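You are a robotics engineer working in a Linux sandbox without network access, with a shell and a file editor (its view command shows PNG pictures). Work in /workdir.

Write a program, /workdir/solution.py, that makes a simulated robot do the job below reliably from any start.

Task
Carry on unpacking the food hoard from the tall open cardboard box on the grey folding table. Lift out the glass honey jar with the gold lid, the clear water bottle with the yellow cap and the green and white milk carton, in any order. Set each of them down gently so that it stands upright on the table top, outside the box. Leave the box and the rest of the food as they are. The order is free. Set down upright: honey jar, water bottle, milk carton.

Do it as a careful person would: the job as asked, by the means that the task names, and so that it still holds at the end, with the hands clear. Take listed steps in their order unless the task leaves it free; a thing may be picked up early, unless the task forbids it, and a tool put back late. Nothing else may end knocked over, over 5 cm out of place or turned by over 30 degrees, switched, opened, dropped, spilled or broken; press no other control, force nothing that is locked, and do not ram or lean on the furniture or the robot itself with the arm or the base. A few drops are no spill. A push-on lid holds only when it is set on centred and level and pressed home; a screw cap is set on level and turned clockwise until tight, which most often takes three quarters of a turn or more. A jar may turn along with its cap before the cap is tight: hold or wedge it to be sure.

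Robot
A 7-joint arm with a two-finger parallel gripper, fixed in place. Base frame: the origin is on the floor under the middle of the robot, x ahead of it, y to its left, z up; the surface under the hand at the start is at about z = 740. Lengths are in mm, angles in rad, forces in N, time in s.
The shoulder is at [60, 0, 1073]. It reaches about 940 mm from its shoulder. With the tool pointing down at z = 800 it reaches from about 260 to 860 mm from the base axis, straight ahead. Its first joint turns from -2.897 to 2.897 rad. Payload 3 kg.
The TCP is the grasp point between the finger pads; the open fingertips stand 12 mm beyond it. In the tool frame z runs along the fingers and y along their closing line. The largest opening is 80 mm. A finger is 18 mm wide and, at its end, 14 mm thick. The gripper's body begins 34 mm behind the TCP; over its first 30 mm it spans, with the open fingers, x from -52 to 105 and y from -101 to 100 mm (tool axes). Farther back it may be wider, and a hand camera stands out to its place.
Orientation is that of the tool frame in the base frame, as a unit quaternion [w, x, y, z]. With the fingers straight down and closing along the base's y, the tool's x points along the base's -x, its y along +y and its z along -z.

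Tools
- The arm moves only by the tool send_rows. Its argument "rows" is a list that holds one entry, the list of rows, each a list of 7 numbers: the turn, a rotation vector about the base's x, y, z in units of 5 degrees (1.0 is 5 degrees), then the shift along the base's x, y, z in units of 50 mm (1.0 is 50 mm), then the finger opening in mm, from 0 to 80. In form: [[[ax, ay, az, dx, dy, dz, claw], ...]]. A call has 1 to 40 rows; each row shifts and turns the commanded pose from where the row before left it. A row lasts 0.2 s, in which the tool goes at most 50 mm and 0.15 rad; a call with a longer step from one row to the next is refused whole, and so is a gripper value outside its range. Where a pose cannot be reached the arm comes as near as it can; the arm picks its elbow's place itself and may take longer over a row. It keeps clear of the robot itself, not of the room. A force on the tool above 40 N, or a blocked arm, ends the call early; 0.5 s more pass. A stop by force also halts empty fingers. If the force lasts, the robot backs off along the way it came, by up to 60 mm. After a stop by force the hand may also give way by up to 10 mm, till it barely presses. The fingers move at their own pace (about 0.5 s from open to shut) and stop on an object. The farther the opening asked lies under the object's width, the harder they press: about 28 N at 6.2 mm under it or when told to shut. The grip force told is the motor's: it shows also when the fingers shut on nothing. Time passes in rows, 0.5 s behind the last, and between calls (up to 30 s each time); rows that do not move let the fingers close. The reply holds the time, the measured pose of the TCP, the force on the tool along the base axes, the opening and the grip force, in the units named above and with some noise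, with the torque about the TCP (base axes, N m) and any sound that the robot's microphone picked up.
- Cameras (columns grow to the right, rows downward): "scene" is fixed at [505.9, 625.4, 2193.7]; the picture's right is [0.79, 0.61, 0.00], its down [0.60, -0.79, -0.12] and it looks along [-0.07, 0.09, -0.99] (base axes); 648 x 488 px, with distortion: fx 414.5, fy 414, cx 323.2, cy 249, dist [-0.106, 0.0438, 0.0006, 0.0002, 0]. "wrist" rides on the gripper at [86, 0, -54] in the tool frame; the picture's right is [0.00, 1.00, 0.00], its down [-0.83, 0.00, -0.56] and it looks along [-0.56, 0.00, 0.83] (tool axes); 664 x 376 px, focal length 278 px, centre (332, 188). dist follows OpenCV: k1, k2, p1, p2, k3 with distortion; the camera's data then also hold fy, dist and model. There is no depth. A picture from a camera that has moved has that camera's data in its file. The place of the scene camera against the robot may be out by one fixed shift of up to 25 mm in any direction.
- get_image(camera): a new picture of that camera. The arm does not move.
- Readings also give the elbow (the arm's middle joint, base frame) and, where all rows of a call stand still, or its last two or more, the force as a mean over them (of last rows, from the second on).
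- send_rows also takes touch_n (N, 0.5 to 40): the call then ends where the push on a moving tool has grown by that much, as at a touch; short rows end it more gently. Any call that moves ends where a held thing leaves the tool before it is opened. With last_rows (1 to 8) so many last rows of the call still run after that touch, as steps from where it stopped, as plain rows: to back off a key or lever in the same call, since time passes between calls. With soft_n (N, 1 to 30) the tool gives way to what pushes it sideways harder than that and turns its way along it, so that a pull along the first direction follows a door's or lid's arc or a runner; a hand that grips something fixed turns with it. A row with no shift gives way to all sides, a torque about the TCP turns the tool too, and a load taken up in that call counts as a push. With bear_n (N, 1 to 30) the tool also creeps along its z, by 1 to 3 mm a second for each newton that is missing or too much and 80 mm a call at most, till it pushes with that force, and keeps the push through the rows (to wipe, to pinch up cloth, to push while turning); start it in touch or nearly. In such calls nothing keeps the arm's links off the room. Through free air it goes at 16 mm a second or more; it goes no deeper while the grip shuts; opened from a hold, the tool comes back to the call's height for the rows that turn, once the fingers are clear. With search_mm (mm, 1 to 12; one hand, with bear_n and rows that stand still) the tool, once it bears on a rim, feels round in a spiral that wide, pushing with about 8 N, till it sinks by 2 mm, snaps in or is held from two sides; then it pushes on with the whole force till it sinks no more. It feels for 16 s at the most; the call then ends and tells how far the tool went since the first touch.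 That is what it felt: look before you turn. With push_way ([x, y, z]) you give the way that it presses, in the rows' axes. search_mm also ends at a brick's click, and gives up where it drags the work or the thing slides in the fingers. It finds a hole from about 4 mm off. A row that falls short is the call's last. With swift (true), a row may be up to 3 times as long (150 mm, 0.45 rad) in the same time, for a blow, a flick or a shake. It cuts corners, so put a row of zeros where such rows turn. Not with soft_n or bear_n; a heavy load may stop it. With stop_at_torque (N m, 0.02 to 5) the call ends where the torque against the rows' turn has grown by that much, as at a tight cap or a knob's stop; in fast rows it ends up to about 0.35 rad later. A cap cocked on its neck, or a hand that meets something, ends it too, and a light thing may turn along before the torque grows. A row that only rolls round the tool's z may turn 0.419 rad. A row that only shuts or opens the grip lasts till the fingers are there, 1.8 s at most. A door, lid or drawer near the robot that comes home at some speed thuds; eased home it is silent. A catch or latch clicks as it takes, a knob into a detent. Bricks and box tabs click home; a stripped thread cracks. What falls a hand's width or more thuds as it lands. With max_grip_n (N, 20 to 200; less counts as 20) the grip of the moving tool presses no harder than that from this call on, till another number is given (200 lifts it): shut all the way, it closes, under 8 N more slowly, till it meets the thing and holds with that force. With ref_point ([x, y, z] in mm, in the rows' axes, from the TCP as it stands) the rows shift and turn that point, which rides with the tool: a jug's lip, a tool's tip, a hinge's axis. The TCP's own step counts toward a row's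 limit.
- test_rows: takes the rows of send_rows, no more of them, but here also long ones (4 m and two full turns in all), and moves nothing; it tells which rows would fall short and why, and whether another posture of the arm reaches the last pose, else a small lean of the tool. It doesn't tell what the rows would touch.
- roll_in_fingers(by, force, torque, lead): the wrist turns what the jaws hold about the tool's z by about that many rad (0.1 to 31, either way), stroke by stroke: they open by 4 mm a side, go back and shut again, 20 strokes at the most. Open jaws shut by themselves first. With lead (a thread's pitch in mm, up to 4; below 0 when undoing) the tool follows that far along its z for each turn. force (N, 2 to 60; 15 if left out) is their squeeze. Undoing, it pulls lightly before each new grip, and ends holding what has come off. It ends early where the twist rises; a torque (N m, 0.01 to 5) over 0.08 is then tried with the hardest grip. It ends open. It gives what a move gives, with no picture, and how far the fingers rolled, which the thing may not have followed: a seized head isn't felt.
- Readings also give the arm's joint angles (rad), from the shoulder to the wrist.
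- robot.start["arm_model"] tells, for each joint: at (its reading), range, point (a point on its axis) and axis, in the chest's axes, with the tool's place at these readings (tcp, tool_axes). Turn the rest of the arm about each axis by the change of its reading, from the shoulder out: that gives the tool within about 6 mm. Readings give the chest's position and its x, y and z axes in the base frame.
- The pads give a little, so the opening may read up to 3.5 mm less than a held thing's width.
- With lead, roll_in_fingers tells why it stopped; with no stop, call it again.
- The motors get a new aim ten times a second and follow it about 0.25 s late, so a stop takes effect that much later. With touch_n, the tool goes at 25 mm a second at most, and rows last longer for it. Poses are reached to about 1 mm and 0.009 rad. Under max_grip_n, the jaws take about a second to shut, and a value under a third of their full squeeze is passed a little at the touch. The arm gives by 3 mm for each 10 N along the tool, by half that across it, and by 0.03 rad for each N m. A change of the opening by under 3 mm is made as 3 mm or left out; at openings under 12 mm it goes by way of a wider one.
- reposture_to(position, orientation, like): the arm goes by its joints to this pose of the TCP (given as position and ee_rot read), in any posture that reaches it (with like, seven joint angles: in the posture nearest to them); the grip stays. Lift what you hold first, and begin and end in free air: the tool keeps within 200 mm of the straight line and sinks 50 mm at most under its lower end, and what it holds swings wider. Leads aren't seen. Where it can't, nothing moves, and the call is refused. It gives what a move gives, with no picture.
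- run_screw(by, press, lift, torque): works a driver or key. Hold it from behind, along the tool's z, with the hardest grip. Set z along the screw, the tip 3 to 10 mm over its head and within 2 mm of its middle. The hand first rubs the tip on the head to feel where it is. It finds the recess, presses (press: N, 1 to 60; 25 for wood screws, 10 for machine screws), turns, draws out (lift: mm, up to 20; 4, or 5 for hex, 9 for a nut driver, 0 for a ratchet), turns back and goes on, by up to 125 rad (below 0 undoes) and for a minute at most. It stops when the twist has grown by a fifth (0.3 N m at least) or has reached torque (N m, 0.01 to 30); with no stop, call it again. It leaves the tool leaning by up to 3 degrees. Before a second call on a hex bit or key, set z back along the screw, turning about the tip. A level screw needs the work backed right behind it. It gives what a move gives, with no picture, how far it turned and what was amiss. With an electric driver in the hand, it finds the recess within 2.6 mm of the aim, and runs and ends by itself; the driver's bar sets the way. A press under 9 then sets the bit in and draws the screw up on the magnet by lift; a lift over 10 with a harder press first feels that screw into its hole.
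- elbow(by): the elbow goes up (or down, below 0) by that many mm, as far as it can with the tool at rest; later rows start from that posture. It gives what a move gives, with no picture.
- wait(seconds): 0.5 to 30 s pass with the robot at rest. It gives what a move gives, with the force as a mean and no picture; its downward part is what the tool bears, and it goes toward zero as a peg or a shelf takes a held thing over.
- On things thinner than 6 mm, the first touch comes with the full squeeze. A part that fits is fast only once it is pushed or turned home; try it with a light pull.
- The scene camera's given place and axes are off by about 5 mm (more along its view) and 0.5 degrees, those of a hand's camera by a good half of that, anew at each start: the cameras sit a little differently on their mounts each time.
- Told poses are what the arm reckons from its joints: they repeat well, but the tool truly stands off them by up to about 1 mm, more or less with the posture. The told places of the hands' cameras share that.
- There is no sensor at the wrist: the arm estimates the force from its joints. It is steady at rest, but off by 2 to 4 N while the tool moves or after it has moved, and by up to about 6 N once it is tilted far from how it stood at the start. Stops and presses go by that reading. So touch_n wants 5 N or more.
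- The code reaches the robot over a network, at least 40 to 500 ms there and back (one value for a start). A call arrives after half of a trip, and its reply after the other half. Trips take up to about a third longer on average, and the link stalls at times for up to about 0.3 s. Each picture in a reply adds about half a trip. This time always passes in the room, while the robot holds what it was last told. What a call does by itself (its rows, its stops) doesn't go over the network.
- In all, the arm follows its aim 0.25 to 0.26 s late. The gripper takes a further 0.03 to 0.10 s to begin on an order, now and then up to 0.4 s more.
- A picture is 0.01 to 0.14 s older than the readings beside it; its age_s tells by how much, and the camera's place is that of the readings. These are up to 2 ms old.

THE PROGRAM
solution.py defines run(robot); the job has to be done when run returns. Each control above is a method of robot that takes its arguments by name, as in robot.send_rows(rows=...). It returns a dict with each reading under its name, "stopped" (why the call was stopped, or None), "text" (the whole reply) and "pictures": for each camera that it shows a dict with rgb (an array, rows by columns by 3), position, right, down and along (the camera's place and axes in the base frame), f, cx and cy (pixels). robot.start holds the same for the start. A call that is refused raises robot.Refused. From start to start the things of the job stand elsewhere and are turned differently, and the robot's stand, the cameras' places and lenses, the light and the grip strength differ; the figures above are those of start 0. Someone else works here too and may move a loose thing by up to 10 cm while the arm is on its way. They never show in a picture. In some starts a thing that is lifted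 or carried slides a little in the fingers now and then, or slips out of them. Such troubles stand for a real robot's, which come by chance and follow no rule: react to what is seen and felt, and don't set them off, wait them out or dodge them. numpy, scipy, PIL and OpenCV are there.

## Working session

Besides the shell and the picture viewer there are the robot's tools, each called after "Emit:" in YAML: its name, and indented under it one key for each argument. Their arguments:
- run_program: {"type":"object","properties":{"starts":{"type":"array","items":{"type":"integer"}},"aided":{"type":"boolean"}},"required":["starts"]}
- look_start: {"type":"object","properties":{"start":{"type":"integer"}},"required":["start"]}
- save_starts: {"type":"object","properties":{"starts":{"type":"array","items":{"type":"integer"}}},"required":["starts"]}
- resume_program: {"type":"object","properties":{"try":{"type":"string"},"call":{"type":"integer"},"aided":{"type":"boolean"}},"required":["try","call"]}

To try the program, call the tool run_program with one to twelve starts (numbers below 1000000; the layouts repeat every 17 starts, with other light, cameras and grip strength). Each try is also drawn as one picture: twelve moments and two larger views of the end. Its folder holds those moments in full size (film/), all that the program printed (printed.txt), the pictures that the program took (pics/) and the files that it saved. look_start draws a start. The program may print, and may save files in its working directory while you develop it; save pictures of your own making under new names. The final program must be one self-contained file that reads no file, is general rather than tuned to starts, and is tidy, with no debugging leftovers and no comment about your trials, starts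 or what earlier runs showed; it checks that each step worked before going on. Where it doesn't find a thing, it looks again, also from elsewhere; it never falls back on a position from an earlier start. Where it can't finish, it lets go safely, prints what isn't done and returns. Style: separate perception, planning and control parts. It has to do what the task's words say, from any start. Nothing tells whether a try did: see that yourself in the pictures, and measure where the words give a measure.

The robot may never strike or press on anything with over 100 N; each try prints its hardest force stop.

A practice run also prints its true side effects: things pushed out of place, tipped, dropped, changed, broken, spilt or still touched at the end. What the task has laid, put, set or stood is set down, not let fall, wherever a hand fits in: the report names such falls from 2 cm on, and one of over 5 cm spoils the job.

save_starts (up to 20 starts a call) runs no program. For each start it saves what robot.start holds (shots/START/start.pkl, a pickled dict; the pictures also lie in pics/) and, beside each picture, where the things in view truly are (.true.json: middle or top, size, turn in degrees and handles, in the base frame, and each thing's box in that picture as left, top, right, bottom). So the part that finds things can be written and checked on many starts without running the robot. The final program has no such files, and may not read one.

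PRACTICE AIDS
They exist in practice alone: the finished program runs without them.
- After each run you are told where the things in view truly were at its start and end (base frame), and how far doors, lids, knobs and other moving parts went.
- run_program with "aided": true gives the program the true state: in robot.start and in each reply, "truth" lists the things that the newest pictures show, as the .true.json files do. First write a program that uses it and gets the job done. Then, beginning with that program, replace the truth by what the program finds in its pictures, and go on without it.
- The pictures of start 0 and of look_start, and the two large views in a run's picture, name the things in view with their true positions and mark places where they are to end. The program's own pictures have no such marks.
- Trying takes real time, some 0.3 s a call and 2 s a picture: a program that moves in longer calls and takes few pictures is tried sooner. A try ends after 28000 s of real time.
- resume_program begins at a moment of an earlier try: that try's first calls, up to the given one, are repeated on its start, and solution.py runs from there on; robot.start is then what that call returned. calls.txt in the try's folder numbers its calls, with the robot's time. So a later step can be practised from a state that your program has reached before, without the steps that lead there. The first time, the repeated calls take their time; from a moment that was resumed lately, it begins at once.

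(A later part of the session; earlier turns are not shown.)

Emit:
run_program:
  starts: [0,5,7,9,10,12]
  aided: true

```text
start 0: the program ran to its end; ended at 357 s after 218 calls; force stops 0; side effects: water tipped; water was dropped, not set down; honey was dropped, not set down; milk was dropped, not set down; picture: runs/028_start0/film.png
truly, at the start (base frame, mm): honey jar middle [519.0, 479.0, 1011.0], turned -135.0 degrees; folding table top [555.0, 774.0, 740.0], turned -135.0 degrees; water bottle middle [616.0, 410.0, 960.0], turned -135.0 degrees; long life milk carton middle [636.0, 333.0, 955.0], turned -135.0 degrees; tuck flap middle [408.0, 278.0, 1047.0], turned to 3.0 degrees (shut 0.0, open 90.0); cardboard box lid middle [464.0, 325.0, 1029.0], turned to 180.1 degrees (shut 0.0, open 180.0); lid middle [519.0, 479.0, 1056.0], turned -135.0 degrees; lid middle [616.0, 410.0, 1063.0], turned -135.0 degrees; lid middle [636.0, 333.0, 1054.0], turned -135.0 degrees; can of kidney beans middle [523.0, 484.0, 908.0], turned -25.0 degrees
truly, at the end (base frame, mm): honey jar middle [219.0, 720.0, 788.0], turned -134.0 degrees; folding table top [555.0, 774.0, 740.0], turned -135.0 degrees; water bottle middle [-61.0, 607.0, 771.0], turned -165.0 degrees; long life milk carton middle [381.0, 680.0, 841.0], turned -161.0 degrees; cardboard box lid middle [464.0, 325.0, 1028.0], turned to 180.4 degrees (shut 0.0, open 180.0); tuck flap middle [408.0, 278.0, 1047.0], turned to 3.0 degrees (shut 0.0, open 90.0); locking tongue middle [639.0, 489.0, 1017.0], turned to -6.0 degrees (shut 0.0, open 60.0); locking tab middle [631.0, 481.0, 1001.0], turned to -0.1 degrees (shut 0.0, open 90.0); can of kidney beans middle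 [523.0, 484.0, 908.0], turned -25.0 degrees; tall cardboard box middle [569.0, 421.0, 885.0], turned -135.0 degrees; lid middle [381.0, 680.0, 941.0], turned -161.0 degrees; trail meal pouch middle [556.0, 434.0, 838.0], turned -135.0 degrees; can of kidney beans middle [523.0, 484.0, 798.0], turned -95.0 degrees; can of tomatoes middle [616.0, 410.0, 798.0], turned -135.0 degrees; can of tomatoes middle [636.0, 333.0, 798.0], turned -135.0 degrees
truly, parts that move: tuck flap turns from 0 (shut) to 90 (open) degrees: 3 at the start, 3 to 3 on the way, 3 at the end; cardboard box lid turns from 0 (shut) to 180 (open) degrees: 180.1 at the start, 180.1 to 180.4 on the way, 180.4 at the end; locking tongue turns from 0 (shut) to 60 (open) degrees: -6 at the start, -6 to -6 on the way, -6 at the end; locking tab turns from 0 (shut) to 90 (open) degrees: -0 at the start, -0.1 to -0 on the way, -0.1 at the end
The honey jar slipped out of the fingers; looking for it.
The water bottle slipped out of the fingers; looking for it.
The milk carton slipped out of the fingers; looking for it.
Not done: not seen upright on the table: water bottle.

start 5: the program ran to its end; ended at 437 s after 276 calls; force stops 0; side effects: milk tipped; water tipped; milk was dropped, not set down; water was dropped, not set down; honey was dropped, not set down; honey jar was let fall 17 cm into its place; picture: runs/028_start5/film.png
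truly, at the start (base frame, mm): honey jar middle [411.0, 587.0, 1011.0], turned -135.0 degrees; folding table top [590.0, 739.0, 740.0], turned -135.0 degrees; water bottle middle [508.0, 518.0, 960.0], turned -135.0 degrees; long life milk carton middle [528.0, 441.0, 955.0], turned -135.0 degrees; tuck flap middle [300.0, 386.0, 1047.0], turned to 3.0 degrees (shut 0.0, open 90.0); lid middle [528.0, 441.0, 1054.0], turned -135.0 degrees; cardboard box lid middle [356.0, 433.0, 1029.0], turned to 180.1 degrees (shut 0.0, open 180.0); lid middle [508.0, 518.0, 1063.0], turned -135.0 degrees; lid middle [411.0, 587.0, 1056.0], turned -135.0 degrees
truly, at the end (base frame, mm): honey jar middle [60.0, 579.0, 788.0], turned -150.0 degrees; folding table top [590.0, 739.0, 740.0], turned -135.0 degrees; water bottle middle [127.0, 624.0, 771.0], turned 62.0 degrees; long life milk carton middle [311.0, 782.0, 785.0], turned -153.0 degrees; cardboard box lid middle [356.0, 433.0, 1028.0], turned to 180.4 degrees (shut 0.0, open 180.0); tuck flap middle [300.0, 386.0, 1047.0], turned to 3.0 degrees (shut 0.0, open 90.0); locking tongue middle [531.0, 597.0, 1017.0], turned to -6.0 degrees (shut 0.0, open 60.0); locking tab middle [523.0, 589.0, 1001.0], turned to -0.1 degrees (shut 0.0, open 90.0); can of kidney beans middle [414.0, 592.0, 908.0], turned -25.0 degrees; tall cardboard box middle [460.0, 530.0, 885.0], turned -135.0 degrees; trail meal pouch middle [447.0, 543.0, 838.0], turned -135.0 degrees; can of kidney beans middle [415.0, 592.0, 798.0], turned -95.0 degrees; can of tomatoes middle [508.0, 518.0, 798.0], turned -135.0 degrees; can of tomatoes middle [528.0, 441.0, 798.0], turned -135.0 degrees
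truly, parts that move: tuck flap turns from 0 (shut) to 90 (open) degrees: 3 at the start, 3 to 3 on the way, 3 at the end; cardboard box lid turns from 0 (shut) to 180 (open) degrees: 180.1 at the start, 180.1 to 180.4 on the way, 180.4 at the end; locking tongue turns from 0 (shut) to 60 (open) degrees: -6 at the start, -6 to -6 on the way, -6 at the end; locking tab turns from 0 (shut) to 90 (open) degrees: -0 at the start, -0.1 to -0 on the way, -0.1 at the end
The water bottle slipped out of the fingers; looking for it.
The honey jar slipped out of the fingers; looking for it.
The water bottle was not gripped; looking again.
The honey jar was not gripped; looking again.
The water bottle was not gripped; looking again.
The milk carton slipped out of the fingers; looking for it.
Not done: not seen upright on the table: water bottle, milk carton.

start 7: the program ran to its end; ended at 388 s after 185 calls; force stops 0; side effects: milk tipped; water tipped; milk was dropped, not set down; water was dropped, not set down; honey was dropped, not set down; honey jar was let fall 32 cm into its place; picture: runs/028_start7/film.png
truly, at the start (base frame, mm): honey jar middle [471.0, 597.0, 1011.0], turned -135.0 degrees; folding table top [590.0, 810.0, 740.0], turned -135.0 degrees; water bottle middle [568.0, 529.0, 960.0], turned -135.0 degrees; long life milk carton middle [588.0, 452.0, 955.0], turned -135.0 degrees; tuck flap middle [360.0, 397.0, 1047.0], turned to 3.0 degrees (shut 0.0, open 90.0); cardboard box lid middle [416.0, 444.0, 1029.0], turned to 180.1 degrees (shut 0.0, open 180.0); lid middle [471.0, 597.0, 1056.0], turned -135.0 degrees; lid middle [568.0, 529.0, 1063.0], turned -135.0 degrees; lid middle [588.0, 452.0, 1054.0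], turned -135.0 degrees
truly, at the end (base frame, mm): honey jar middle [160.0, 758.0, 788.0], turned -121.0 degrees; folding table top [590.0, 810.0, 740.0], turned -135.0 degrees; water bottle middle [336.0, 870.0, 772.0], turned 50.0 degrees; long life milk carton middle [258.0, 602.0, 785.0], turned 172.0 degrees; cardboard box lid middle [416.0, 444.0, 1028.0], turned to 180.5 degrees (shut 0.0, open 180.0); tuck flap middle [360.0, 397.0, 1046.0], turned to 3.0 degrees (shut 0.0, open 90.0); locking tongue middle [591.0, 608.0, 1017.0], turned to -6.0 degrees (shut 0.0, open 60.0); locking tab middle [583.0, 600.0, 1001.0], turned to -0.1 degrees (shut 0.0, open 90.0); can of kidney beans middle [474.0, 602.0, 908.0], turned -25.0 degrees; tall cardboard box middle [520.0, 540.0, 885.0], turned -135.0 degrees; trail meal pouch middle [507.0, 553.0, 838.0], turned -135.0 degrees; can of kidney beans middle [475.0, 603.0, 798.0], turned -95.0 degrees; can of tomatoes middle [568.0, 529.0, 798.0], turned -135.0 degrees; lid middle [341.0, 657.0, 786.0], turned 172.0 degrees; can of tomatoes middle [588.0, 452.0, 798.0], turned -135.0 degrees
truly, parts that move: tuck flap turns from 0 (shut) to 90 (open) degrees: 3 at the start, 3 to 3 on the way, 3 at the end; cardboard box lid turns from 0 (shut) to 180 (open) degrees: 180.1 at the start, 180.1 to 180.5 on the way, 180.5 at the end; locking tongue turns from 0 (shut) to 60 (open) degrees: -6 at the start, -6 to -6 on the way, -6 at the end; locking tab turns from 0 (shut) to 90 (open) degrees: -0 at the start, -0.1 to -0 on the way, -0.1 at the end
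The honey jar slipped out of the fingers; looking for it.
The water bottle slipped out of the fingers; looking for it.
The milk carton slipped out of the fingers; looking for it.
The water bottle was not gripped; looking again.
Not done: not seen upright on the table: water bottle, milk carton.

start 9: the program ran to its end; ended at 423 s after 235 calls; force stops 0; side effects: water tipped; water was dropped, not set down; milk was dropped, not set down; water bottle was let fall 42 cm into its place; long life milk carton was let fall 35 cm into its place; picture: runs/028_start9/film.png
truly, at the start (base frame, mm): honey jar middle [576.0, 523.0, 1011.0], turned -135.0 degrees; folding table top [590.0, 739.0, 740.0], turned -135.0 degrees; water bottle middle [672.0, 454.0, 960.0], turned -135.0 degrees; long life milk carton middle [693.0, 377.0, 955.0], turned -135.0 degrees; tuck flap middle [464.0, 322.0, 1047.0], turned to 3.0 degrees (shut 0.0, open 90.0); cardboard box lid middle [521.0, 369.0, 1029.0], turned to 180.1 degrees (shut 0.0, open 180.0); lid middle [576.0, 522.0, 1056.0], turned -135.0 degrees; lid middle [693.0, 377.0, 1054.0], turned -135.0 degrees; lid middle [672.0, 454.0, 1063.0], turned -135.0 degrees
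truly, at the end (base frame, mm): honey jar middle [200.0, 660.0, 788.0], turned -146.0 degrees; folding table top [590.0, 739.0, 740.0], turned -135.0 degrees; water bottle middle [286.0, 807.0, 772.0], turned -161.0 degrees; long life milk carton middle [179.0, 460.0, 841.0], turned -105.0 degrees; cardboard box lid middle [521.0, 369.0, 1028.0], turned to 180.4 degrees (shut 0.0, open 180.0); tuck flap middle [464.0, 322.0, 1046.0], turned to 3.0 degrees (shut 0.0, open 90.0); locking tongue middle [696.0, 533.0, 1017.0], turned to -6.0 degrees (shut 0.0, open 60.0); locking tab middle [687.0, 525.0, 1001.0], turned to -0.1 degrees (shut 0.0, open 90.0); can of kidney beans middle [579.0, 527.0, 908.0], turned -25.0 degrees; tall cardboard box middle [625.0, 465.0, 885.0], turned -135.0 degrees; trail meal pouch middle [612.0, 478.0, 838.0], turned -135.0 degrees; can of kidney beans middle [579.0, 528.0, 798.0], turned -95.0 degrees; lid middle [179.0, 460.0, 941.0], turned -105.0 degrees; can of tomatoes middle [672.0, 454.0, 798.0], turned -135.0 degrees; can of tomatoes middle [693.0, 377.0, 798.0], turned -135.0 degrees
truly, parts that move: tuck flap turns from 0 (shut) to 90 (open) degrees: 3 at the start, 3 to 3 on the way, 3 at the end; cardboard box lid turns from 0 (shut) to 180 (open) degrees: 180.1 at the start, 180.1 to 180.4 on the way, 180.4 at the end; locking tongue turns from 0 (shut) to 60 (open) degrees: -6 at the start, -6 to -6 on the way, -6 at the end; locking tab turns from 0 (shut) to 90 (open) degrees: -0 at the start, -0.1 to -0 on the way, -0.1 at the end
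The water bottle slipped out of the fingers; looking for it.
The honey jar slipped out of the fingers; looking for it.
The milk carton slipped out of the fingers; looking for it.
The water bottle was not gripped; looking again.
Not done: not seen upright on the table: water bottle.

start 10: the program ran to its end; ended at 342 s after 179 calls; force stops 1, the hardest at 40 N; side effects: milk was dropped, not set down; water was dropped, not set down; picture: runs/028_start10/film.png
truly, at the start (base frame, mm): honey jar middle [655.0, 90.0, 1011.0], turned 180.0 degrees; folding table top [890.0, 155.0, 740.0], turned 180.0 degrees; water bottle middle [675.0, -27.0, 960.0], turned 180.0 degrees; long life milk carton middle [635.0, -96.0, 955.0], turned 180.0 degrees; tuck flap middle [435.0, 27.0, 1047.0], turned to 3.0 degrees (shut 0.0, open 90.0); cardboard box lid middle [508.0, 20.0, 1029.0], turned to 180.1 degrees (shut 0.0, open 180.0); lid middle [635.0, -96.0, 1054.0], turned 180.0 degrees; lid middle [675.0, -27.0, 1063.0], turned 180.0 degrees; lid middle [655.0, 90.0, 1056.0], turned 180.0 degrees; locking tab middle [736.0, 13.0, 1001.0], turned to -0.0 degrees (shut 0.0, open 90.0); locking tongue middle [748.0, 13.0, 1017.0], turned to -6.0 degrees (shut 0.0, open 60.0)
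truly, at the end (base frame, mm): honey jar middle [617.0, 130.0, 1005.0], turned -179.0 degrees; folding table top [890.0, 155.0, 740.0], turned 180.0 degrees; water bottle middle [599.0, 399.0, 846.0], turned -177.0 degrees; long life milk carton middle [739.0, 319.0, 841.0], turned -155.0 degrees; cardboard box lid middle [508.0, 20.0, 1028.0], turned to 180.6 degrees (shut 0.0, open 180.0); locking tongue middle [748.0, 13.0, 1017.0], turned to -6.0 degrees (shut 0.0, open 60.0); locking tab middle [736.0, 13.0, 1001.0], turned to -0.1 degrees (shut 0.0, open 90.0); tuck flap middle [435.0, 27.0, 1046.0], turned to 3.0 degrees (shut 0.0, open 90.0); lid middle [605.0, 142.0, 1046.0], turned -179.0 degrees; can of kidney beans middle [662.0, 87.0, 908.0], turned -71.0 degrees; tall cardboard box middle [650.0, 15.0, 885.0], turned 180.0 degrees; trail meal pouch middle [650.0, 33.0, 838.0], turned 180.0 degrees; can of tomatoes middle [635.0, -96.0, 798.0], turned 180.0 degrees; can of tomatoes middle [675.0, -27.0, 798.0], turned 180.0 degrees
truly, parts that move: tuck flap turns from 0 (shut) to 90 (open) degrees: 3 at the start, 3 to 3 on the way, 3 at the end; cardboard box lid turns from 0 (shut) to 180 (open) degrees: 180.1 at the start, 180.1 to 180.6 on the way, 180.6 at the end; locking tab turns from 0 (shut) to 90 (open) degrees: -0 at the start, -0.1 to -0 on the way, -0.1 at the end; locking tongue turns from 0 (shut) to 60 (open) degrees: -6 at the start, -6 to -6 on the way, -6 at the end
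The honey jar slipped out of the fingers; looking for it.
The water bottle slipped out of the fingers; looking for it.
The milk carton slipped out of the fingers; looking for it.
The milk carton slipped out of the fingers; looking for it.
Not done: not seen upright on the table: honey jar.

start 12: the program ran to its end; ended at 437 s after 261 calls; force stops 0; side effects: milk was dropped, not set down; water was dropped, not set down; honey was dropped, not set down; honey jar was let fall 29 cm into its place; water bottle was let fall 16 cm into its place; long life milk carton was let fall 32 cm into its place; picture: runs/028_start12/film.png
truly, at the start (base frame, mm): honey jar middle [655.0, 91.0, 1011.0], turned 180.0 degrees; folding table top [890.0, 155.0, 740.0], turned -180.0 degrees; water bottle middle [675.0, -26.0, 960.0], turned 180.0 degrees; long life milk carton middle [635.0, -94.0, 955.0], turned -180.0 degrees; lid middle [655.0, 91.0, 1056.0], turned -180.0 degrees; tuck flap middle [435.0, 28.0, 1047.0], turned to 3.0 degrees (shut 0.0, open 90.0); cardboard box lid middle [508.0, 21.0, 1029.0], turned to 180.1 degrees (shut 0.0, open 180.0); lid middle [675.0, -26.0, 1063.0], turned 180.0 degrees; lid middle [635.0, -94.0, 1054.0], turned -180.0 degrees; locking tongue middle [748.0, 14.0, 1017.0], turned to -6.0 degrees (shut 0.0, open 60.0); locking tab middle [736.0, 14.0, 1001.0], turned to -0.0 degrees (shut 0.0, open 90.0); can of kidney beans middle [661.0, 92.0, 908.0], turned -70.0 degrees; tall cardboard box middle [650.0, 16.0, 885.0], turned -180.0 degrees
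truly, at the end (base frame, mm): honey jar middle [680.0, 398.0, 788.0], turned -169.0 degrees; folding table top [890.0, 155.0, 740.0], turned -180.0 degrees; water bottle middle [779.0, 279.0, 846.0], turned -146.0 degrees; long life milk carton middle [502.0, 404.0, 841.0], turned 177.0 degrees; cardboard box lid middle [508.0, 21.0, 1028.0], turned to 180.4 degrees (shut 0.0, open 180.0); locking tongue middle [748.0, 14.0, 1017.0], turned to -6.0 degrees (shut 0.0, open 60.0); locking tab middle [736.0, 14.0, 1001.0], turned to -0.1 degrees (shut 0.0, open 90.0); tuck flap middle [435.0, 28.0, 1047.0], turned to 3.0 degrees (shut 0.0, open 90.0); can of kidney beans middle [662.0, 93.0, 908.0], turned -70.0 degrees; tall cardboard box middle [650.0, 16.0, 885.0], turned -180.0 degrees; trail meal pouch middle [650.0, 34.0, 838.0], turned -180.0 degrees; can of tomatoes middle [636.0, -95.0, 798.0], turned -180.0 degrees; can of tomatoes middle [676.0, -25.0, 798.0], turned -180.0 degrees; can of kidney beans middle [662.0, 92.0, 798.0], turned -140.0 degrees
truly, parts that move: tuck flap turns from 0 (shut) to 90 (open) degrees: 3 at the start, 3 to 3 on the way, 3 at the end; cardboard box lid turns from 0 (shut) to 180 (open) degrees: 180.1 at the start, 180.1 to 180.4 on the way, 180.4 at the end; locking tongue turns from 0 (shut) to 60 (open) degrees: -6 at the start, -6 to -6 on the way, -6 at the end; locking tab turns from 0 (shut) to 90 (open) degrees: -0 at the start, -0.1 to -0 on the way, -0.1 at the end
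The honey jar slipped out of the fingers; looking for it.
The water bottle slipped out of the fingers; looking for it.
The milk carton slipped out of the fingers; looking for it.
The milk carton was not gripped; looking again.
The milk carton was not gripped; looking again.
The milk carton was not gripped; looking again.
The milk carton was not gripped; looking again.
The milk carton was not gripped; looking again.
The milk carton was not gripped; looking again.
Not done: not seen upright on the table: milk carton.
```

```bash
cd /workdir; ls; ls dev dev/src; wc -l dev/src/*; cat dev/drop.json; cat dev/build.sh; ls runs | tail -20
```

```text
dev
pics
runs
shots
solution.py
start0
dev:
aided_main.py
armgap.py
brief.sh
build.sh
cam.py
data.py
devtail.py
drop.json
exp.sh
exphead.py
explib.py
fk.py
joints.py
replay.py
slides.py
src
testplan.py
testsee.py
truthstub.py

dev/src:
00_head.py
10_see.py
20_plan.py
30_hand.py
40_main.py
  154 dev/src/00_head.py
  382 dev/src/10_see.py
  440 dev/src/20_plan.py
  111 dev/src/30_hand.py
  303 dev/src/40_main.py
 1390 total
{"kinds":["honey jar","water bottle","milk carton"],"n":3,"part":[0.4,0.8]}
#!/bin/bash
cd /workdir
cat dev/src/*.py > solution.py
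[ "$1" = dev ] && cat dev/devtail.py >> solution.py
python -m py_compile solution.py && python -m pyflakes solution.py 2>/dev/null; wc -l solution.py; rm -rf __pycache__
023_start87
024_start5
025_start121
025_start19
025_start253
025_start49
026_start121
026_start236
026_start49
026_start87
027_start189
027_start236
027_start253
027_start55
028_start0
028_start10
028_start12
028_start5
028_start7
028_start9
```

```bash
cd /workdir; cat dev/src/00_head.py dev/src/10_see.py
```

```text
"""Lift the honey jar, the water bottle and the milk carton out of the box and stand them on the table.

Lengths are in mm, angles in rad, forces in N; places are in the robot's base frame.
"""
import itertools
from dataclasses import dataclass, replace

import cv2
import numpy as np
from scipy import ndimage
from scipy.spatial.transform import Rotation

# ======================================================================================
# The things
# ======================================================================================

TABLE_Z = 740.0
UP = np.array([0.0, 0.0, 1.0])


def heading_vector(angle):
    angle = np.asarray(angle, float)
    return np.stack([np.cos(angle), np.sin(angle), np.zeros_like(angle)], -1)


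def wrap(angle, period=2 * np.pi):
    return (angle + period / 2) % period - period / 2


def prism(centre, yaw, half_length, half_width, radius, low, high):
    """An upright prism over a rectangle that is grown by a radius."""
    return [centre[0], centre[1], yaw, half_length, half_width, radius, low, high]


def clearance(centres, sizes, prisms):
    """Least distance between bodies and upright prisms, for each pose.

    centres is (poses, bodies, 3); sizes gives each body as an upright cylinder with a rounded skin:
    (radius, half height, skin).
    """
    least = np.full(len(centres), np.inf)
    for x, y, yaw, half_length, half_width, radius, low, high in prisms:
        dx, dy = centres[..., 0] - x, centres[..., 1] - y
        u = np.abs(dx * np.cos(yaw) + dy * np.sin(yaw)) - half_length
        v = np.abs(dy * np.cos(yaw) - dx * np.sin(yaw)) - half_width
        level = np.hypot(np.maximum(u, 0), np.maximum(v, 0)) + np.minimum(np.maximum(u, v), 0) - radius - sizes[:, 0]
        upright = np.abs(centres[..., 2] - (low + high) / 2) - (high - low) / 2 - sizes[:, 1]
        gap = np.hypot(np.maximum(level, 0), np.maximum(upright, 0)) + np.minimum(np.maximum(level, upright), 0)
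        least = np.minimum(least, (gap - sizes[:, 2]).min(1))
    return least


@dataclass(frozen=True)
class Kind:
    name: str
    height: float        # from the foot to the top of the lid or cap
    parts: tuple         # (half length, half width, radius, low, high) above the foot
    grip_width: float
    grip_depths: tuple   # deepest and shallowest place of the pads' middle under the top

    @property
    def is_round(self):
        return self.parts[0][0] == 0

    @property
    def radius(self):
        half_length, half_width, radius = self.parts[0][:3]
        return float(np.hypot(half_length, half_width)) + radius


JAR = Kind("honey jar", 100.0, ((0, 0, 35, 0, 72), (0, 0, 30, 72, 100)), 70.0, (31.0, 9.0))
BOTTLE = Kind("water bottle", 217.0, ((0, 0, 32, 0, 160), (0, 0, 23, 160, 183), (0, 0, 16, 183, 217)),
              31.0, (23.0, 9.0))
CARTON = Kind("milk carton", 207.0, ((45, 30.5, 0, 0, 190), (0, 0, 15, 190, 207)), 61.0, (34.0, 14.0))
KINDS = (JAR, BOTTLE, CARTON)


@dataclass(frozen=True)
class Thing:
    kind: Kind
    top: np.ndarray      # middle of the top of its lid or cap
    yaw: float = 0.0     # heading of its long side

    @property
    def foot_z(self):
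        return self.top[2] - self.kind.height

    def prisms(self):
        return [prism(self.top, self.yaw, a, b, r, self.foot_z + low, self.foot_z + high)
                for a, b, r, low, high in self.kind.parts]

    def corners(self, margin):
        """Corners of a body that encloses the thing with a margin."""
        ring = (self.kind.radius + margin) * heading_vector(np.linspace(0, 2 * np.pi, 12, endpoint=False))
        return np.concatenate([self.top + ring, self.top + ring - self.kind.height * UP])

    def gap_to(self, prisms):
        """Least distance between the thing's body and the prisms."""
        a, b, radius, low, high = self.kind.parts[0]
        outline = {(u * a, v * b) for u in np.linspace(-1, 1, 13) for v in np.linspace(-1, 1, 9) if max(abs(u), abs(v)) == 1}
        ahead, side = heading_vector(self.yaw), heading_vector(self.yaw + np.pi / 2)
        middle = self.top + ((low + high) / 2 - self.kind.height) * UP
        centres = np.array([middle + u * ahead + v * side for u, v in outline])
        return clearance(centres[None], np.tile([radius, (high - low) / 2, 0.0], (len(centres), 1)), prisms)[0]


@dataclass(frozen=True)
class Clutter:
    """Something on the table that is only to be kept clear of."""
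    top: np.ndarray
    radius: float
    height: float

    def prisms(self):
        return [prism(self.top, 0.0, 0, 0, self.radius, self.top[2] - self.height, self.top[2])]


@dataclass(frozen=True)
class Box:
    """The open box; its lid lies folded out flat, with the tuck flap standing up at its edge."""
    centre: np.ndarray   # middle of the opening, at the height of the rim
    lid_heading: float

    HEIGHT, HALF_WIDTH, HALF_LENGTH, LID_WIDTH, FLAP_HEIGHT, WALL = 290.0, 74.0, 156.0, 142.0, 36.0, 4.0

    def local(self, points):
        offset = np.asarray(points)[..., :2] - self.centre[:2]
        c, s = np.cos(self.lid_heading), np.sin(self.lid_heading)
        return offset[..., 0] * c + offset[..., 1] * s, offset[..., 1] * c - offset[..., 0] * s

    def holds(self, point):
        across, along = self.local(point)
        return abs(across) < self.HALF_WIDTH and abs(along) < self.HALF_LENGTH

    def corners(self, margin):
        """Corners of the box's body, grown by a margin."""
        out, side = heading_vector([self.lid_heading, self.lid_heading + np.pi / 2])
        return np.array([self.centre + u * (self.HALF_WIDTH + margin) * out + v * (self.HALF_LENGTH + margin) * side + z * UP
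                         for u in (-1, 1) for v in (-1, 1) for z in (-self.HEIGHT, self.FLAP_HEIGHT)])

    def prisms(self, padding=0.0):
        """The walls, thickened outward by a padding, the lid and the flaps."""
        w, n, rim = self.HALF_WIDTH, self.HALF_LENGTH, self.centre[2]
        t, floor = (self.WALL + padding) / 2, rim - self.HEIGHT
        inset = self.WALL - t
        slabs = [(w - inset, 0, t, n, floor, rim), (inset - w, 0, t, n, floor, rim),
                 (0, n - inset, w, t, floor, rim), (0, inset - n, w, t, floor, rim),
                 (w + self.LID_WIDTH / 2, 0, self.LID_WIDTH / 2, n + 6, rim - 8, rim),
                 (w + self.LID_WIDTH, 0, 8, n + 6, rim - 8, rim + self.FLAP_HEIGHT),
                 (-w - 17, 0, 17, 32, rim - 35, rim)]
        out, side = heading_vector(self.lid_heading), heading_vector(self.lid_heading + np.pi / 2)
        return [prism(self.centre + u * out + v * side, self.lid_heading, a, b, 0, low, high)
                for u, v, a, b, low, high in slabs]


# ======================================================================================
# Perception
# ======================================================================================

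def ramp(values, low, high):
    return np.clip((values - low) / (high - low), 0.0, 1.0).astype(np.float32)


def white_balanced(rgb):
    """Scales the colours so that the bright, nearly grey surfaces (table, fingers) are grey."""
    rgb = rgb.astype(np.float32)
    high, low = rgb.max(2), rgb.min(2)
    grey = (high - low < 0.24 * high) & (high > 90) & (high < 250)
    if grey.mean() > 0.02:
        reference = np.median(rgb[grey] / rgb[grey].mean(1, keepdims=True), axis=0)
        rgb = np.minimum(rgb / reference, 255 / reference.max()).astype(np.float32)
    return rgb


class View:
    """One picture with its camera, and how much each pixel looks like the materials of the job."""

    def __init__(self, picture):
        self.position = np.array(picture["position"], float)
        self.axes = np.array([picture["right"], picture["down"], picture["along"]], float)
        self.focal = np.array([picture["f"], picture.get("fy", picture["f"])], float)
        self.middle = np.array([picture["cx"], picture["cy"]], float) - 0.5
        self.distortion = np.array(picture.get("dist", np.zeros(5)), float)
        self.rgb = cv2.GaussianBlur(white_balanced(picture["rgb"]), (0, 0), 0.7)
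        self.seen = np.ones(self.rgb.shape[:2], np.float32)
        red, green, blue = self.rgb.transpose(2, 0, 1)
        hue, saturation, value = cv2.cvtColor(self.rgb, cv2.COLOR_RGB2HSV).transpose(2, 0, 1)
        self.saturation, self.value = saturation, value
        self.yellowness = np.minimum(red, green) - blue - 0.8 * np.abs(red - green)
        self.greenness = green - np.maximum(red, blue) - np.maximum(red - blue, 0)
        self.yellow = ramp(self.yellowness / (value + 40), 0.07, 0.15)
        self.green = ramp(self.greenness / (value + 40), 0.08, 0.2)
        self.lime = ramp(hue, 60, 68) * ramp(hue, 112, 100) * ramp(saturation, 0.35, 0.45) * ramp(value, 15, 30)
        self.card = (ramp(hue, 10, 18) * ramp(hue, 46, 39) * ramp(saturation, 0.14, 0.24)
                     * ramp(saturation, 0.8, 0.68) * ramp(value, 12, 30))

    def project(self, points):
        """Pixels of points; those behind the camera or far off its view land outside the picture."""
        local = (np.asarray(points, float) - self.position) @ self.axes.T
        depth = np.maximum(local[..., 2], 1e-3)
        x, y = np.clip(local[..., 0] / depth, -2, 2), np.clip(local[..., 1] / depth, -2, 2)
        k1, k2, p1, p2, k3 = self.distortion
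        r2 = np.minimum(x * x + y * y, 1.5)
        scale = 1 + r2 * (k1 + r2 * (k2 + r2 * k3))
        bent = [x * scale + 2 * p1 * x * y + p2 * (r2 + 2 * x * x), y * scale + p1 * (r2 + 2 * y * y) + 2 * p2 * x * y]
        return np.stack(bent, -1) * self.focal + self.middle

    def silhouette(self, points):
        """One where a convex body covers the picture, else zero."""
        return cv2.fillConvexPoly(np.zeros_like(self.seen), cv2.convexHull(self.project(points).astype(np.int32)), 1.0)

    def hide(self, points):
        """Marks what lies behind a convex body as not seen."""
        self.seen *= 1.0 - self.silhouette(points)

    @staticmethod
    def sample(image, pixels):
        """Values of an image at a two-dimensional array of pixels; zero outside it."""
        return cv2.remap(image, pixels.astype(np.float32), None, cv2.INTER_LINEAR)


class WristCamera:
    """Makes views of the hand's pictures; where the fingers appear tells how the camera sits on its mount."""

    # Ends of the two seams between a finger's white shank and its dark pad: x, y beyond the pad's face, z.
    SEAMS = np.array([[(11.1, 8.0, 7.1), (11.1, 7.8, -6.1)], [(11.1, 6.2, -7.6), (11.1, -1.3, -15.3)]])
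    FINGER = [(x, y, z) for x in (-15, 15) for y, z in ((-5, 17), (21, 17), (-5, -10), (24, -5), (2, -34), (42, -34))]
    MOST_SIGHTINGS = 7

    def __init__(self):
        self._offsets = []

    @staticmethod
    def _on_fingers(points, side, position, rotation, opening):
        return position + rotation.apply((np.reshape(points, (-1, 3)) + [0, opening / 2, 0]) * [1, side, 1])

    def _offset(self, view, position, rotation, opening):
        """The shift of the camera (tool axes) that lays the seams on the edges in the picture."""
        seams = np.linspace(self.SEAMS[:, 0], self.SEAMS[:, 1], 10, axis=1)
        white, dark = [np.concatenate([self._on_fingers(seams + [0, beside, 0], side, position, rotation, opening)
                                       for side in (-1, 1)]) for beside in (0.5, -0.5)]
        shade, offset = np.log(view.value + 20), np.zeros(3)
        for step, count in ((1.0, 10), (0.25, 5)):
            trials = offset + step * np.array(list(itertools.product(range(-count, count + 1), repeat=3)))
            shifts = rotation.apply(trials)[:, None]
            contrast = view.sample(shade, view.project(white - shifts)) - view.sample(shade, view.project(dark - shifts))
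            offset = trials[np.argmax(np.sqrt(np.maximum(contrast.reshape(-1, 4, 10).mean(2), 0)).sum(1))]
        return offset

    def calibrate(self, picture, position, rotation, opening):
        if len(self._offsets) < self.MOST_SIGHTINGS:
            self._offsets.append(self._offset(View(picture), position, rotation, opening))

    def view(self, picture, position, rotation, opening):
        view = View(picture)
        view.position += rotation.apply(np.median(self._offsets, axis=0))
        for side in (-1, 1):
            view.hide(self._on_fingers(self.FINGER, side, position, rotation, opening))
        return view


class Grid:
    """A level square of cells around a point."""

    def __init__(self, centre, half_size, cell):
        self.cell = cell
        steps = np.arange(-half_size, half_size + cell / 2, cell)
        self.xy = np.stack(np.meshgrid(centre[0] + steps, centre[1] + steps), -1)

    def at(self, z):
        return np.dstack([self.xy, np.full(self.xy.shape[:2], float(z))])

    def offsets(self, half_size):
        """Offsets in x and y of a filter's cells from its middle."""
        steps = self.cell * np.arange(-int(half_size / self.cell), int(half_size / self.cell) + 1)
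        return np.meshgrid(steps, steps)


def mean_under(image, seen, region):
    """Mean of the seen part of an image under a region laid on each cell, and the share that is seen."""
    kernel = (region / region.sum()).astype(np.float32)
    share = cv2.filter2D(seen, -1, kernel, borderType=cv2.BORDER_CONSTANT)
    return cv2.filter2D(image * seen, -1, kernel, borderType=cv2.BORDER_CONSTANT) / np.maximum(share, 0.05), share


def robust_fit(misfit, parameters, guess, stiffness, scale):
    """Gauss-Newton steps in which misfits far beyond the scale count little."""
    for _ in range(5):
        errors = misfit(parameters)
        slopes = np.column_stack([(misfit(parameters + 0.1 * step) - errors) / 0.1 for step in np.eye(len(parameters))])
        weighted = slopes.T / (1 + (errors / scale) ** 2)
        parameters = parameters - np.linalg.solve(weighted @ slopes + np.diag(stiffness ** 2),
                                                  weighted @ errors + stiffness ** 2 * (parameters - guess))
    return parameters


def fit_outline(outline, guess, views, material, searches, stiffness):
    """Fits a model's outline to the places where a material ends.

    outline(parameters, view) gives points and their outward directions; searches are the distances
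    (mm) within which an edge is sought, round by round; stiffness ties each parameter to its guess.
    Returns the parameters and the share of the outline in sight that lies on an edge.
    """
    parameters, support = np.array(guess, float), 0.0
    for search in searches:
        edges = [find_edges(*outline(parameters, view), view, material(view), search) for view in views]
        if sum(len(edge[0]) for edge in edges) < 12:
            return parameters, 0.0

        def misfit(trial, start=parameters, edges=edges):
            return np.concatenate([np.sum((view.project(outline(trial, view, start)[0][index]) - pixels) * normals, 1)
                                   for view, (index, pixels, normals, _) in zip(views, edges)])

        parameters = robust_fit(misfit, parameters, guess, stiffness, 0.25 * search + 0.3)
        support = np.sum(np.abs(misfit(parameters)) < 1.5) / sum(edge[3] for edge in edges)
    return parameters, support


def find_edges(points, outward, view, material, search):
    """Where the material falls off most steeply near each point of an outline."""
    pixels = view.project(points)
    across = view.project(points + np.cross(UP, outward)) - pixels
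    normals = np.stack([across[:, 1], -across[:, 0]], 1) / np.maximum(np.linalg.norm(across, axis=1, keepdims=True), 1e-6)
    normals *= np.sign(np.sum(normals * (view.project(points + outward) - pixels), 1, keepdims=True))
    reach = max(search * view.focal[0] / np.linalg.norm(points.mean(0) - view.position), 2.0)
    steps = np.arange(-np.ceil(reach) - 1, np.ceil(reach) + 1.1, 0.25)
    lines = pixels[:, None] + steps[:, None] * normals[:, None]
    profile = View.sample(material, lines)
    fall = profile[:, :-8] - profile[:, 8:]
    best = np.argmax(fall * (1 - 0.3 * (steps[4:-4] / reach) ** 2), 1)
    strength = fall[np.arange(len(fall)), best]
    in_sight = View.sample(view.seen, lines).min(1) > 0.99
    index = np.flatnonzero(in_sight & (strength > 7) & (best > 0) & (best < fall.shape[1] - 1))
    return index, lines[index, best[index] + 4], normals[index], int(in_sight.sum())


def rectangle_outline(half_length, half_width, count):
    """Points on a rectangle's four sides and their outward directions, as (along, across) pairs."""
    run = np.linspace(-0.88, 0.88, count)
    ones = np.ones(count)
    points = np.concatenate([np.column_stack(pair) for pair in ((ones, run), (-ones, run), (run, ones), (run, -ones))])
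    return points * [half_length, half_width], np.trunc(points)


class CapFinder:
    """Finds a thing by its round yellow or gold top."""

    def __init__(self, kind, radius, depth, height):
        self.kind, self.radius, self.height = kind, radius, height
        self.depth = depth                                 # of the rounded upper edge, under the top
        self.inside, self.outside = (0.45 * radius, radius - 1.0), (radius + 3.0, radius + 11.0)

    @staticmethod
    def colour(view):
        return view.yellow

    def _outline(self, top, view, frozen=None):
        outward = heading_vector(np.linspace(0, 2 * np.pi, 48, endpoint=False))
        faces_camera = outward @ (view.position - (top if frozen is None else frozen)) > self.radius
        return top + self.radius * outward - (self.depth + self.height * faces_camera[:, None]) * UP, outward

    def refine(self, thing, views, searches=(6.0, 3.0, 1.5), z_stiffness=0.05):
        top, support = fit_outline(self._outline, thing.top, views, lambda view: view.yellowness, searches,
                                   np.array([0.01, 0.01, z_stiffness]))
        return replace(thing, top=top), support

    def guess(self, face, views):
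        return Thing(self.kind, face + self.depth * UP)


class CartonFinder:
    """Finds the carton by its green top face."""

    kind = CARTON
    half_length, half_width, depth = 45.8, 29.1, 15.0
    inside, outside = (20.0, 30.0), (56.0, 68.0)

    @staticmethod
    def colour(view):
        return view.green

    def _outline(self, parameters, view, frozen=None):
        points, outward = rectangle_outline(self.half_length, self.half_width, 14)
        plane = heading_vector([parameters[3] / 50, parameters[3] / 50 + np.pi / 2])
        return parameters[:3] + points @ plane, outward @ plane

    def refine(self, thing, views, searches=(8.0, 4.0, 2.0, 1.5), z_stiffness=0.05):
        guess = np.append(thing.top - self.depth * UP, thing.yaw * 50)
        fitted, support = fit_outline(self._outline, guess, views, lambda view: view.greenness, searches,
                                      np.array([0.01, 0.01, z_stiffness, 0.01]))
        return replace(thing, top=fitted[:3] + self.depth * UP, yaw=fitted[3] / 50), support

    def guess(self, face, views):
        def contrast(yaw):
            total = 0.0
            for view in views:
                points, outward = self._outline(np.append(face, yaw * 50), view)
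                colour = View.sample(view.green, view.project([points - 5 * outward, points + 7 * outward]))
                total += np.sum(colour[0] - colour[1])
            return total
        return Thing(CARTON, face + self.depth * UP, max(np.radians(np.arange(0, 180, 5)), key=contrast))


FINDERS = {JAR: CapFinder(JAR, 28.0, 1.1, 16.0), BOTTLE: CapFinder(BOTTLE, 15.0, 1.1, 18.0), CARTON: CartonFinder()}
LEAST_SUPPORT = 0.5


def find_thing(kind, views, grid, tops):
    """Seeks a thing with its top at one of some heights over a grid; returns it or None."""
    finder = FINDERS[kind]
    distance = np.hypot(*grid.offsets(finder.outside[1]))
    inside, outside = [((distance >= low) & (distance <= high)) for low, high in (finder.inside, finder.outside)]
    best, face = 0.0, None
    for top in tops:
        points = grid.at(top - finder.depth)
        total = weight = 0.0
        for view in views:
            pixels = view.project(points)
            colour, seen = View.sample(finder.colour(view), pixels), View.sample(view.seen, pixels)
            within, share = mean_under(colour, seen, inside)
            total = total + share * (within - mean_under(colour, seen, outside)[0])
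            weight = weight + share
        score = total / np.maximum(weight, min(len(views), 1.6))
        if score.max() > best:
            best, face = score.max(), points.reshape(-1, 3)[np.argmax(score)]
    if best < 0.35:
        return None
    thing, support = finder.refine(finder.guess(face, views), views)
    return thing if support > LEAST_SUPPORT else None


def match_box(view, grid):
    """The box that best explains the cardboard in one view, and how well (0 to 1)."""
    points = grid.at(TABLE_Z + Box.HEIGHT)
    pixels = view.project(points)
    card, seen = View.sample(view.card, pixels), View.sample(view.seen, pixels)
    lit = np.percentile(view.value[view.card > 0.8], 75) if (view.card > 0.8).any() else 255.0
    value = View.sample(view.value, pixels) / lit
    lid = card * ramp(value, 0.45, 0.7)
    goods = View.sample(np.maximum(view.yellow, view.green), pixels)
    hollow = np.maximum(card * ramp(value, 0.75, 0.5), goods)
    x, y = grid.offsets(290.0)
    best, box = -1.0, None
    for heading in np.radians(np.arange(0, 360, 6)):
        across, along = Box(np.zeros(3), heading).local(np.dstack([x, y]))
        off = np.maximum(np.abs(along) - Box.HALF_LENGTH, np.abs(across - Box.LID_WIDTH / 2) - Box.HALF_WIDTH - Box.LID_WIDTH / 2)
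        on_lid, lid_share = mean_under(lid, seen, (off < 0) & (across > Box.HALF_WIDTH))
        within, share = mean_under(hollow - lid, seen, (off < 0) & (across < Box.HALF_WIDTH))
        around = mean_under(card, seen, (off > 3) & (off < 40))[0]
        score = (on_lid + within - around) / 1.7 * ramp(np.minimum(share, lid_share), 0.2, 0.7)
        if score.max() > best:
            best, box = score.max(), Box(points.reshape(-1, 3)[np.argmax(score)], heading)
    return box, best


def refine_box(box, views):
    """Fits the outer edge of the box's rim in views from over its opening; None if it is not there."""
    points, outward = rectangle_outline(Box.HALF_WIDTH, Box.HALF_LENGTH, 24)
    free = (outward[:, 0] < 1) & ((outward[:, 0] == 0) | (np.abs(points[:, 1]) > 45))
    points = points @ [[0.95, -0.03], [-0.025, 0.981]] + [0.0, 1.7]      # the card is warped inward at the rim

    def outline(parameters, view, frozen=None):
        plane = heading_vector([parameters[3] / 150, parameters[3] / 150 + np.pi / 2])
        return parameters[:3] + points[free] @ plane, outward[free] @ plane

    fitted, support = fit_outline(outline, np.append(box.centre, box.lid_heading * 150), views,
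                                  lambda view: 60 * view.card, (16.0, 8.0, 4.0, 3.0), np.array([0.01, 0.01, 0.5, 0.01]))
    return Box(fitted[:3], fitted[3] / 150) if support > 0.35 else None


def find_lamp(views):
    """Upright cylinders round the space that looks lime green in all the views that show it."""
    grid, heights = Grid(np.zeros(2), 1300.0, 20.0), TABLE_Z + np.arange(20.0, 420.0, 25.0)
    limes = [cv2.dilate(view.lime, np.ones((13, 13))) for view in views]
    clutter = []
    for z in heights:
        pixels = [view.project(grid.at(z)) for view in views]
        seen = np.array([view.sample(view.seen, spots) > 0.9 for view, spots in zip(views, pixels)])
        lime = np.array([view.sample(image, spots) > 0.5 for view, image, spots in zip(views, limes, pixels)])
        parts, count = ndimage.label((seen.sum(0) > 1) & (lime | ~seen).all(0))
        for cells in (grid.xy[parts == label] for label in range(1, count + 1)):
            if len(cells) >= 12:
                centre, radius = cv2.minEnclosingCircle(cells.astype(np.float32))
                clutter.append(Clutter(np.array([*centre, z + 12.5]), radius, 25.0))
    return clutter


class TableMap:
    """How far each place on the table top is from its edge and from everything that is not bare table."""

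    def __init__(self, views, standing=(), earlier=None):
        """The known things that stand on the table leave it as bare as an earlier map found it."""
        self.grid = Grid(np.zeros(2), 1200.0, 5.0)
        was_bare = earlier is not None and earlier.room > 0
        self.room = np.max([self._room(view, standing, was_bare) for view in views], axis=0)

    def _room(self, view, standing, was_bare):
        pixels = view.project(self.grid.at(TABLE_Z))
        bare = View.sample(self._bare(view), pixels) > 0.9
        for thing in standing:
            bare |= was_bare & (View.sample(view.silhouette(thing.corners(20.0)), pixels) > 0)
        parts, _ = ndimage.label(bare)
        areas = np.bincount(parts.ravel()) * self.grid.cell ** 2
        return ndimage.distance_transform_edt(bare & (areas[parts] > 200.0 ** 2)) * self.grid.cell

    @staticmethod
    def _bare(view):
        """Smooth, grey, bright pixels, with the specks and stains among them."""
        grey = (view.saturation < 0.2) & (view.seen > 0)
        if not (grey & (view.value > 60)).any():
            return np.zeros_like(view.seen)
        grey &= view.value > 0.42 * np.percentile(view.value[grey & (view.value > 60)], 70)
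        pixel_size = (view.position[2] - TABLE_Z) / view.focal[0]

        shade = np.log(cv2.GaussianBlur(view.value, (0, 0), 0.8) + 10)
        slope = np.hypot(cv2.Sobel(shade, -1, 1, 0), cv2.Sobel(shade, -1, 0, 1)) / 8
        flaws, count = ndimage.label(ndimage.binary_dilation((slope > 0.019) | ~grey))
        sizes = np.array([0] + [max(part.stop - part.start for part in flaw) for flaw in ndimage.find_objects(flaws)])
        coloured = np.bincount(flaws[(view.saturation > 0.25) | (view.seen == 0)], minlength=count + 1) > 0
        harmless = (sizes * pixel_size < 90.0) & ~coloured
        harmless[0] = True

        # Red print on a pale ground is the lid of a white pack, whose own edges may be too faint to see.
        red, green, blue = view.rgb.transpose(2, 0, 1)
        redness = (red - green - np.maximum(green - blue, 0)) / (view.value + 40)
        pale = cv2.erode(((view.saturation < 0.35) & (view.value > 60)).astype(np.float32), np.ones((7, 7)))
        ink = pale * (redness - np.maximum(mean_under(redness, pale, np.ones((25, 25)))[0], 0) > 0.02)
        patch = int(30.0 / pixel_size) | 1
        ink = (ink > 0) & (cv2.blur(ink, (patch, patch)) > 0.06)
        printed = ndimage.distance_transform_edt(~ink) * pixel_size < 38.0 if ink.any() else ink
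        return (harmless[flaws] & ~printed).astype(np.float32)

    def spots(self, least_room):
        """Places, a finger's width apart, that have this much room, and their room."""
        xy, room = self.grid.xy[::4, ::4], self.room[::4, ::4]
        return xy[room > least_room], room[room > least_room]
```

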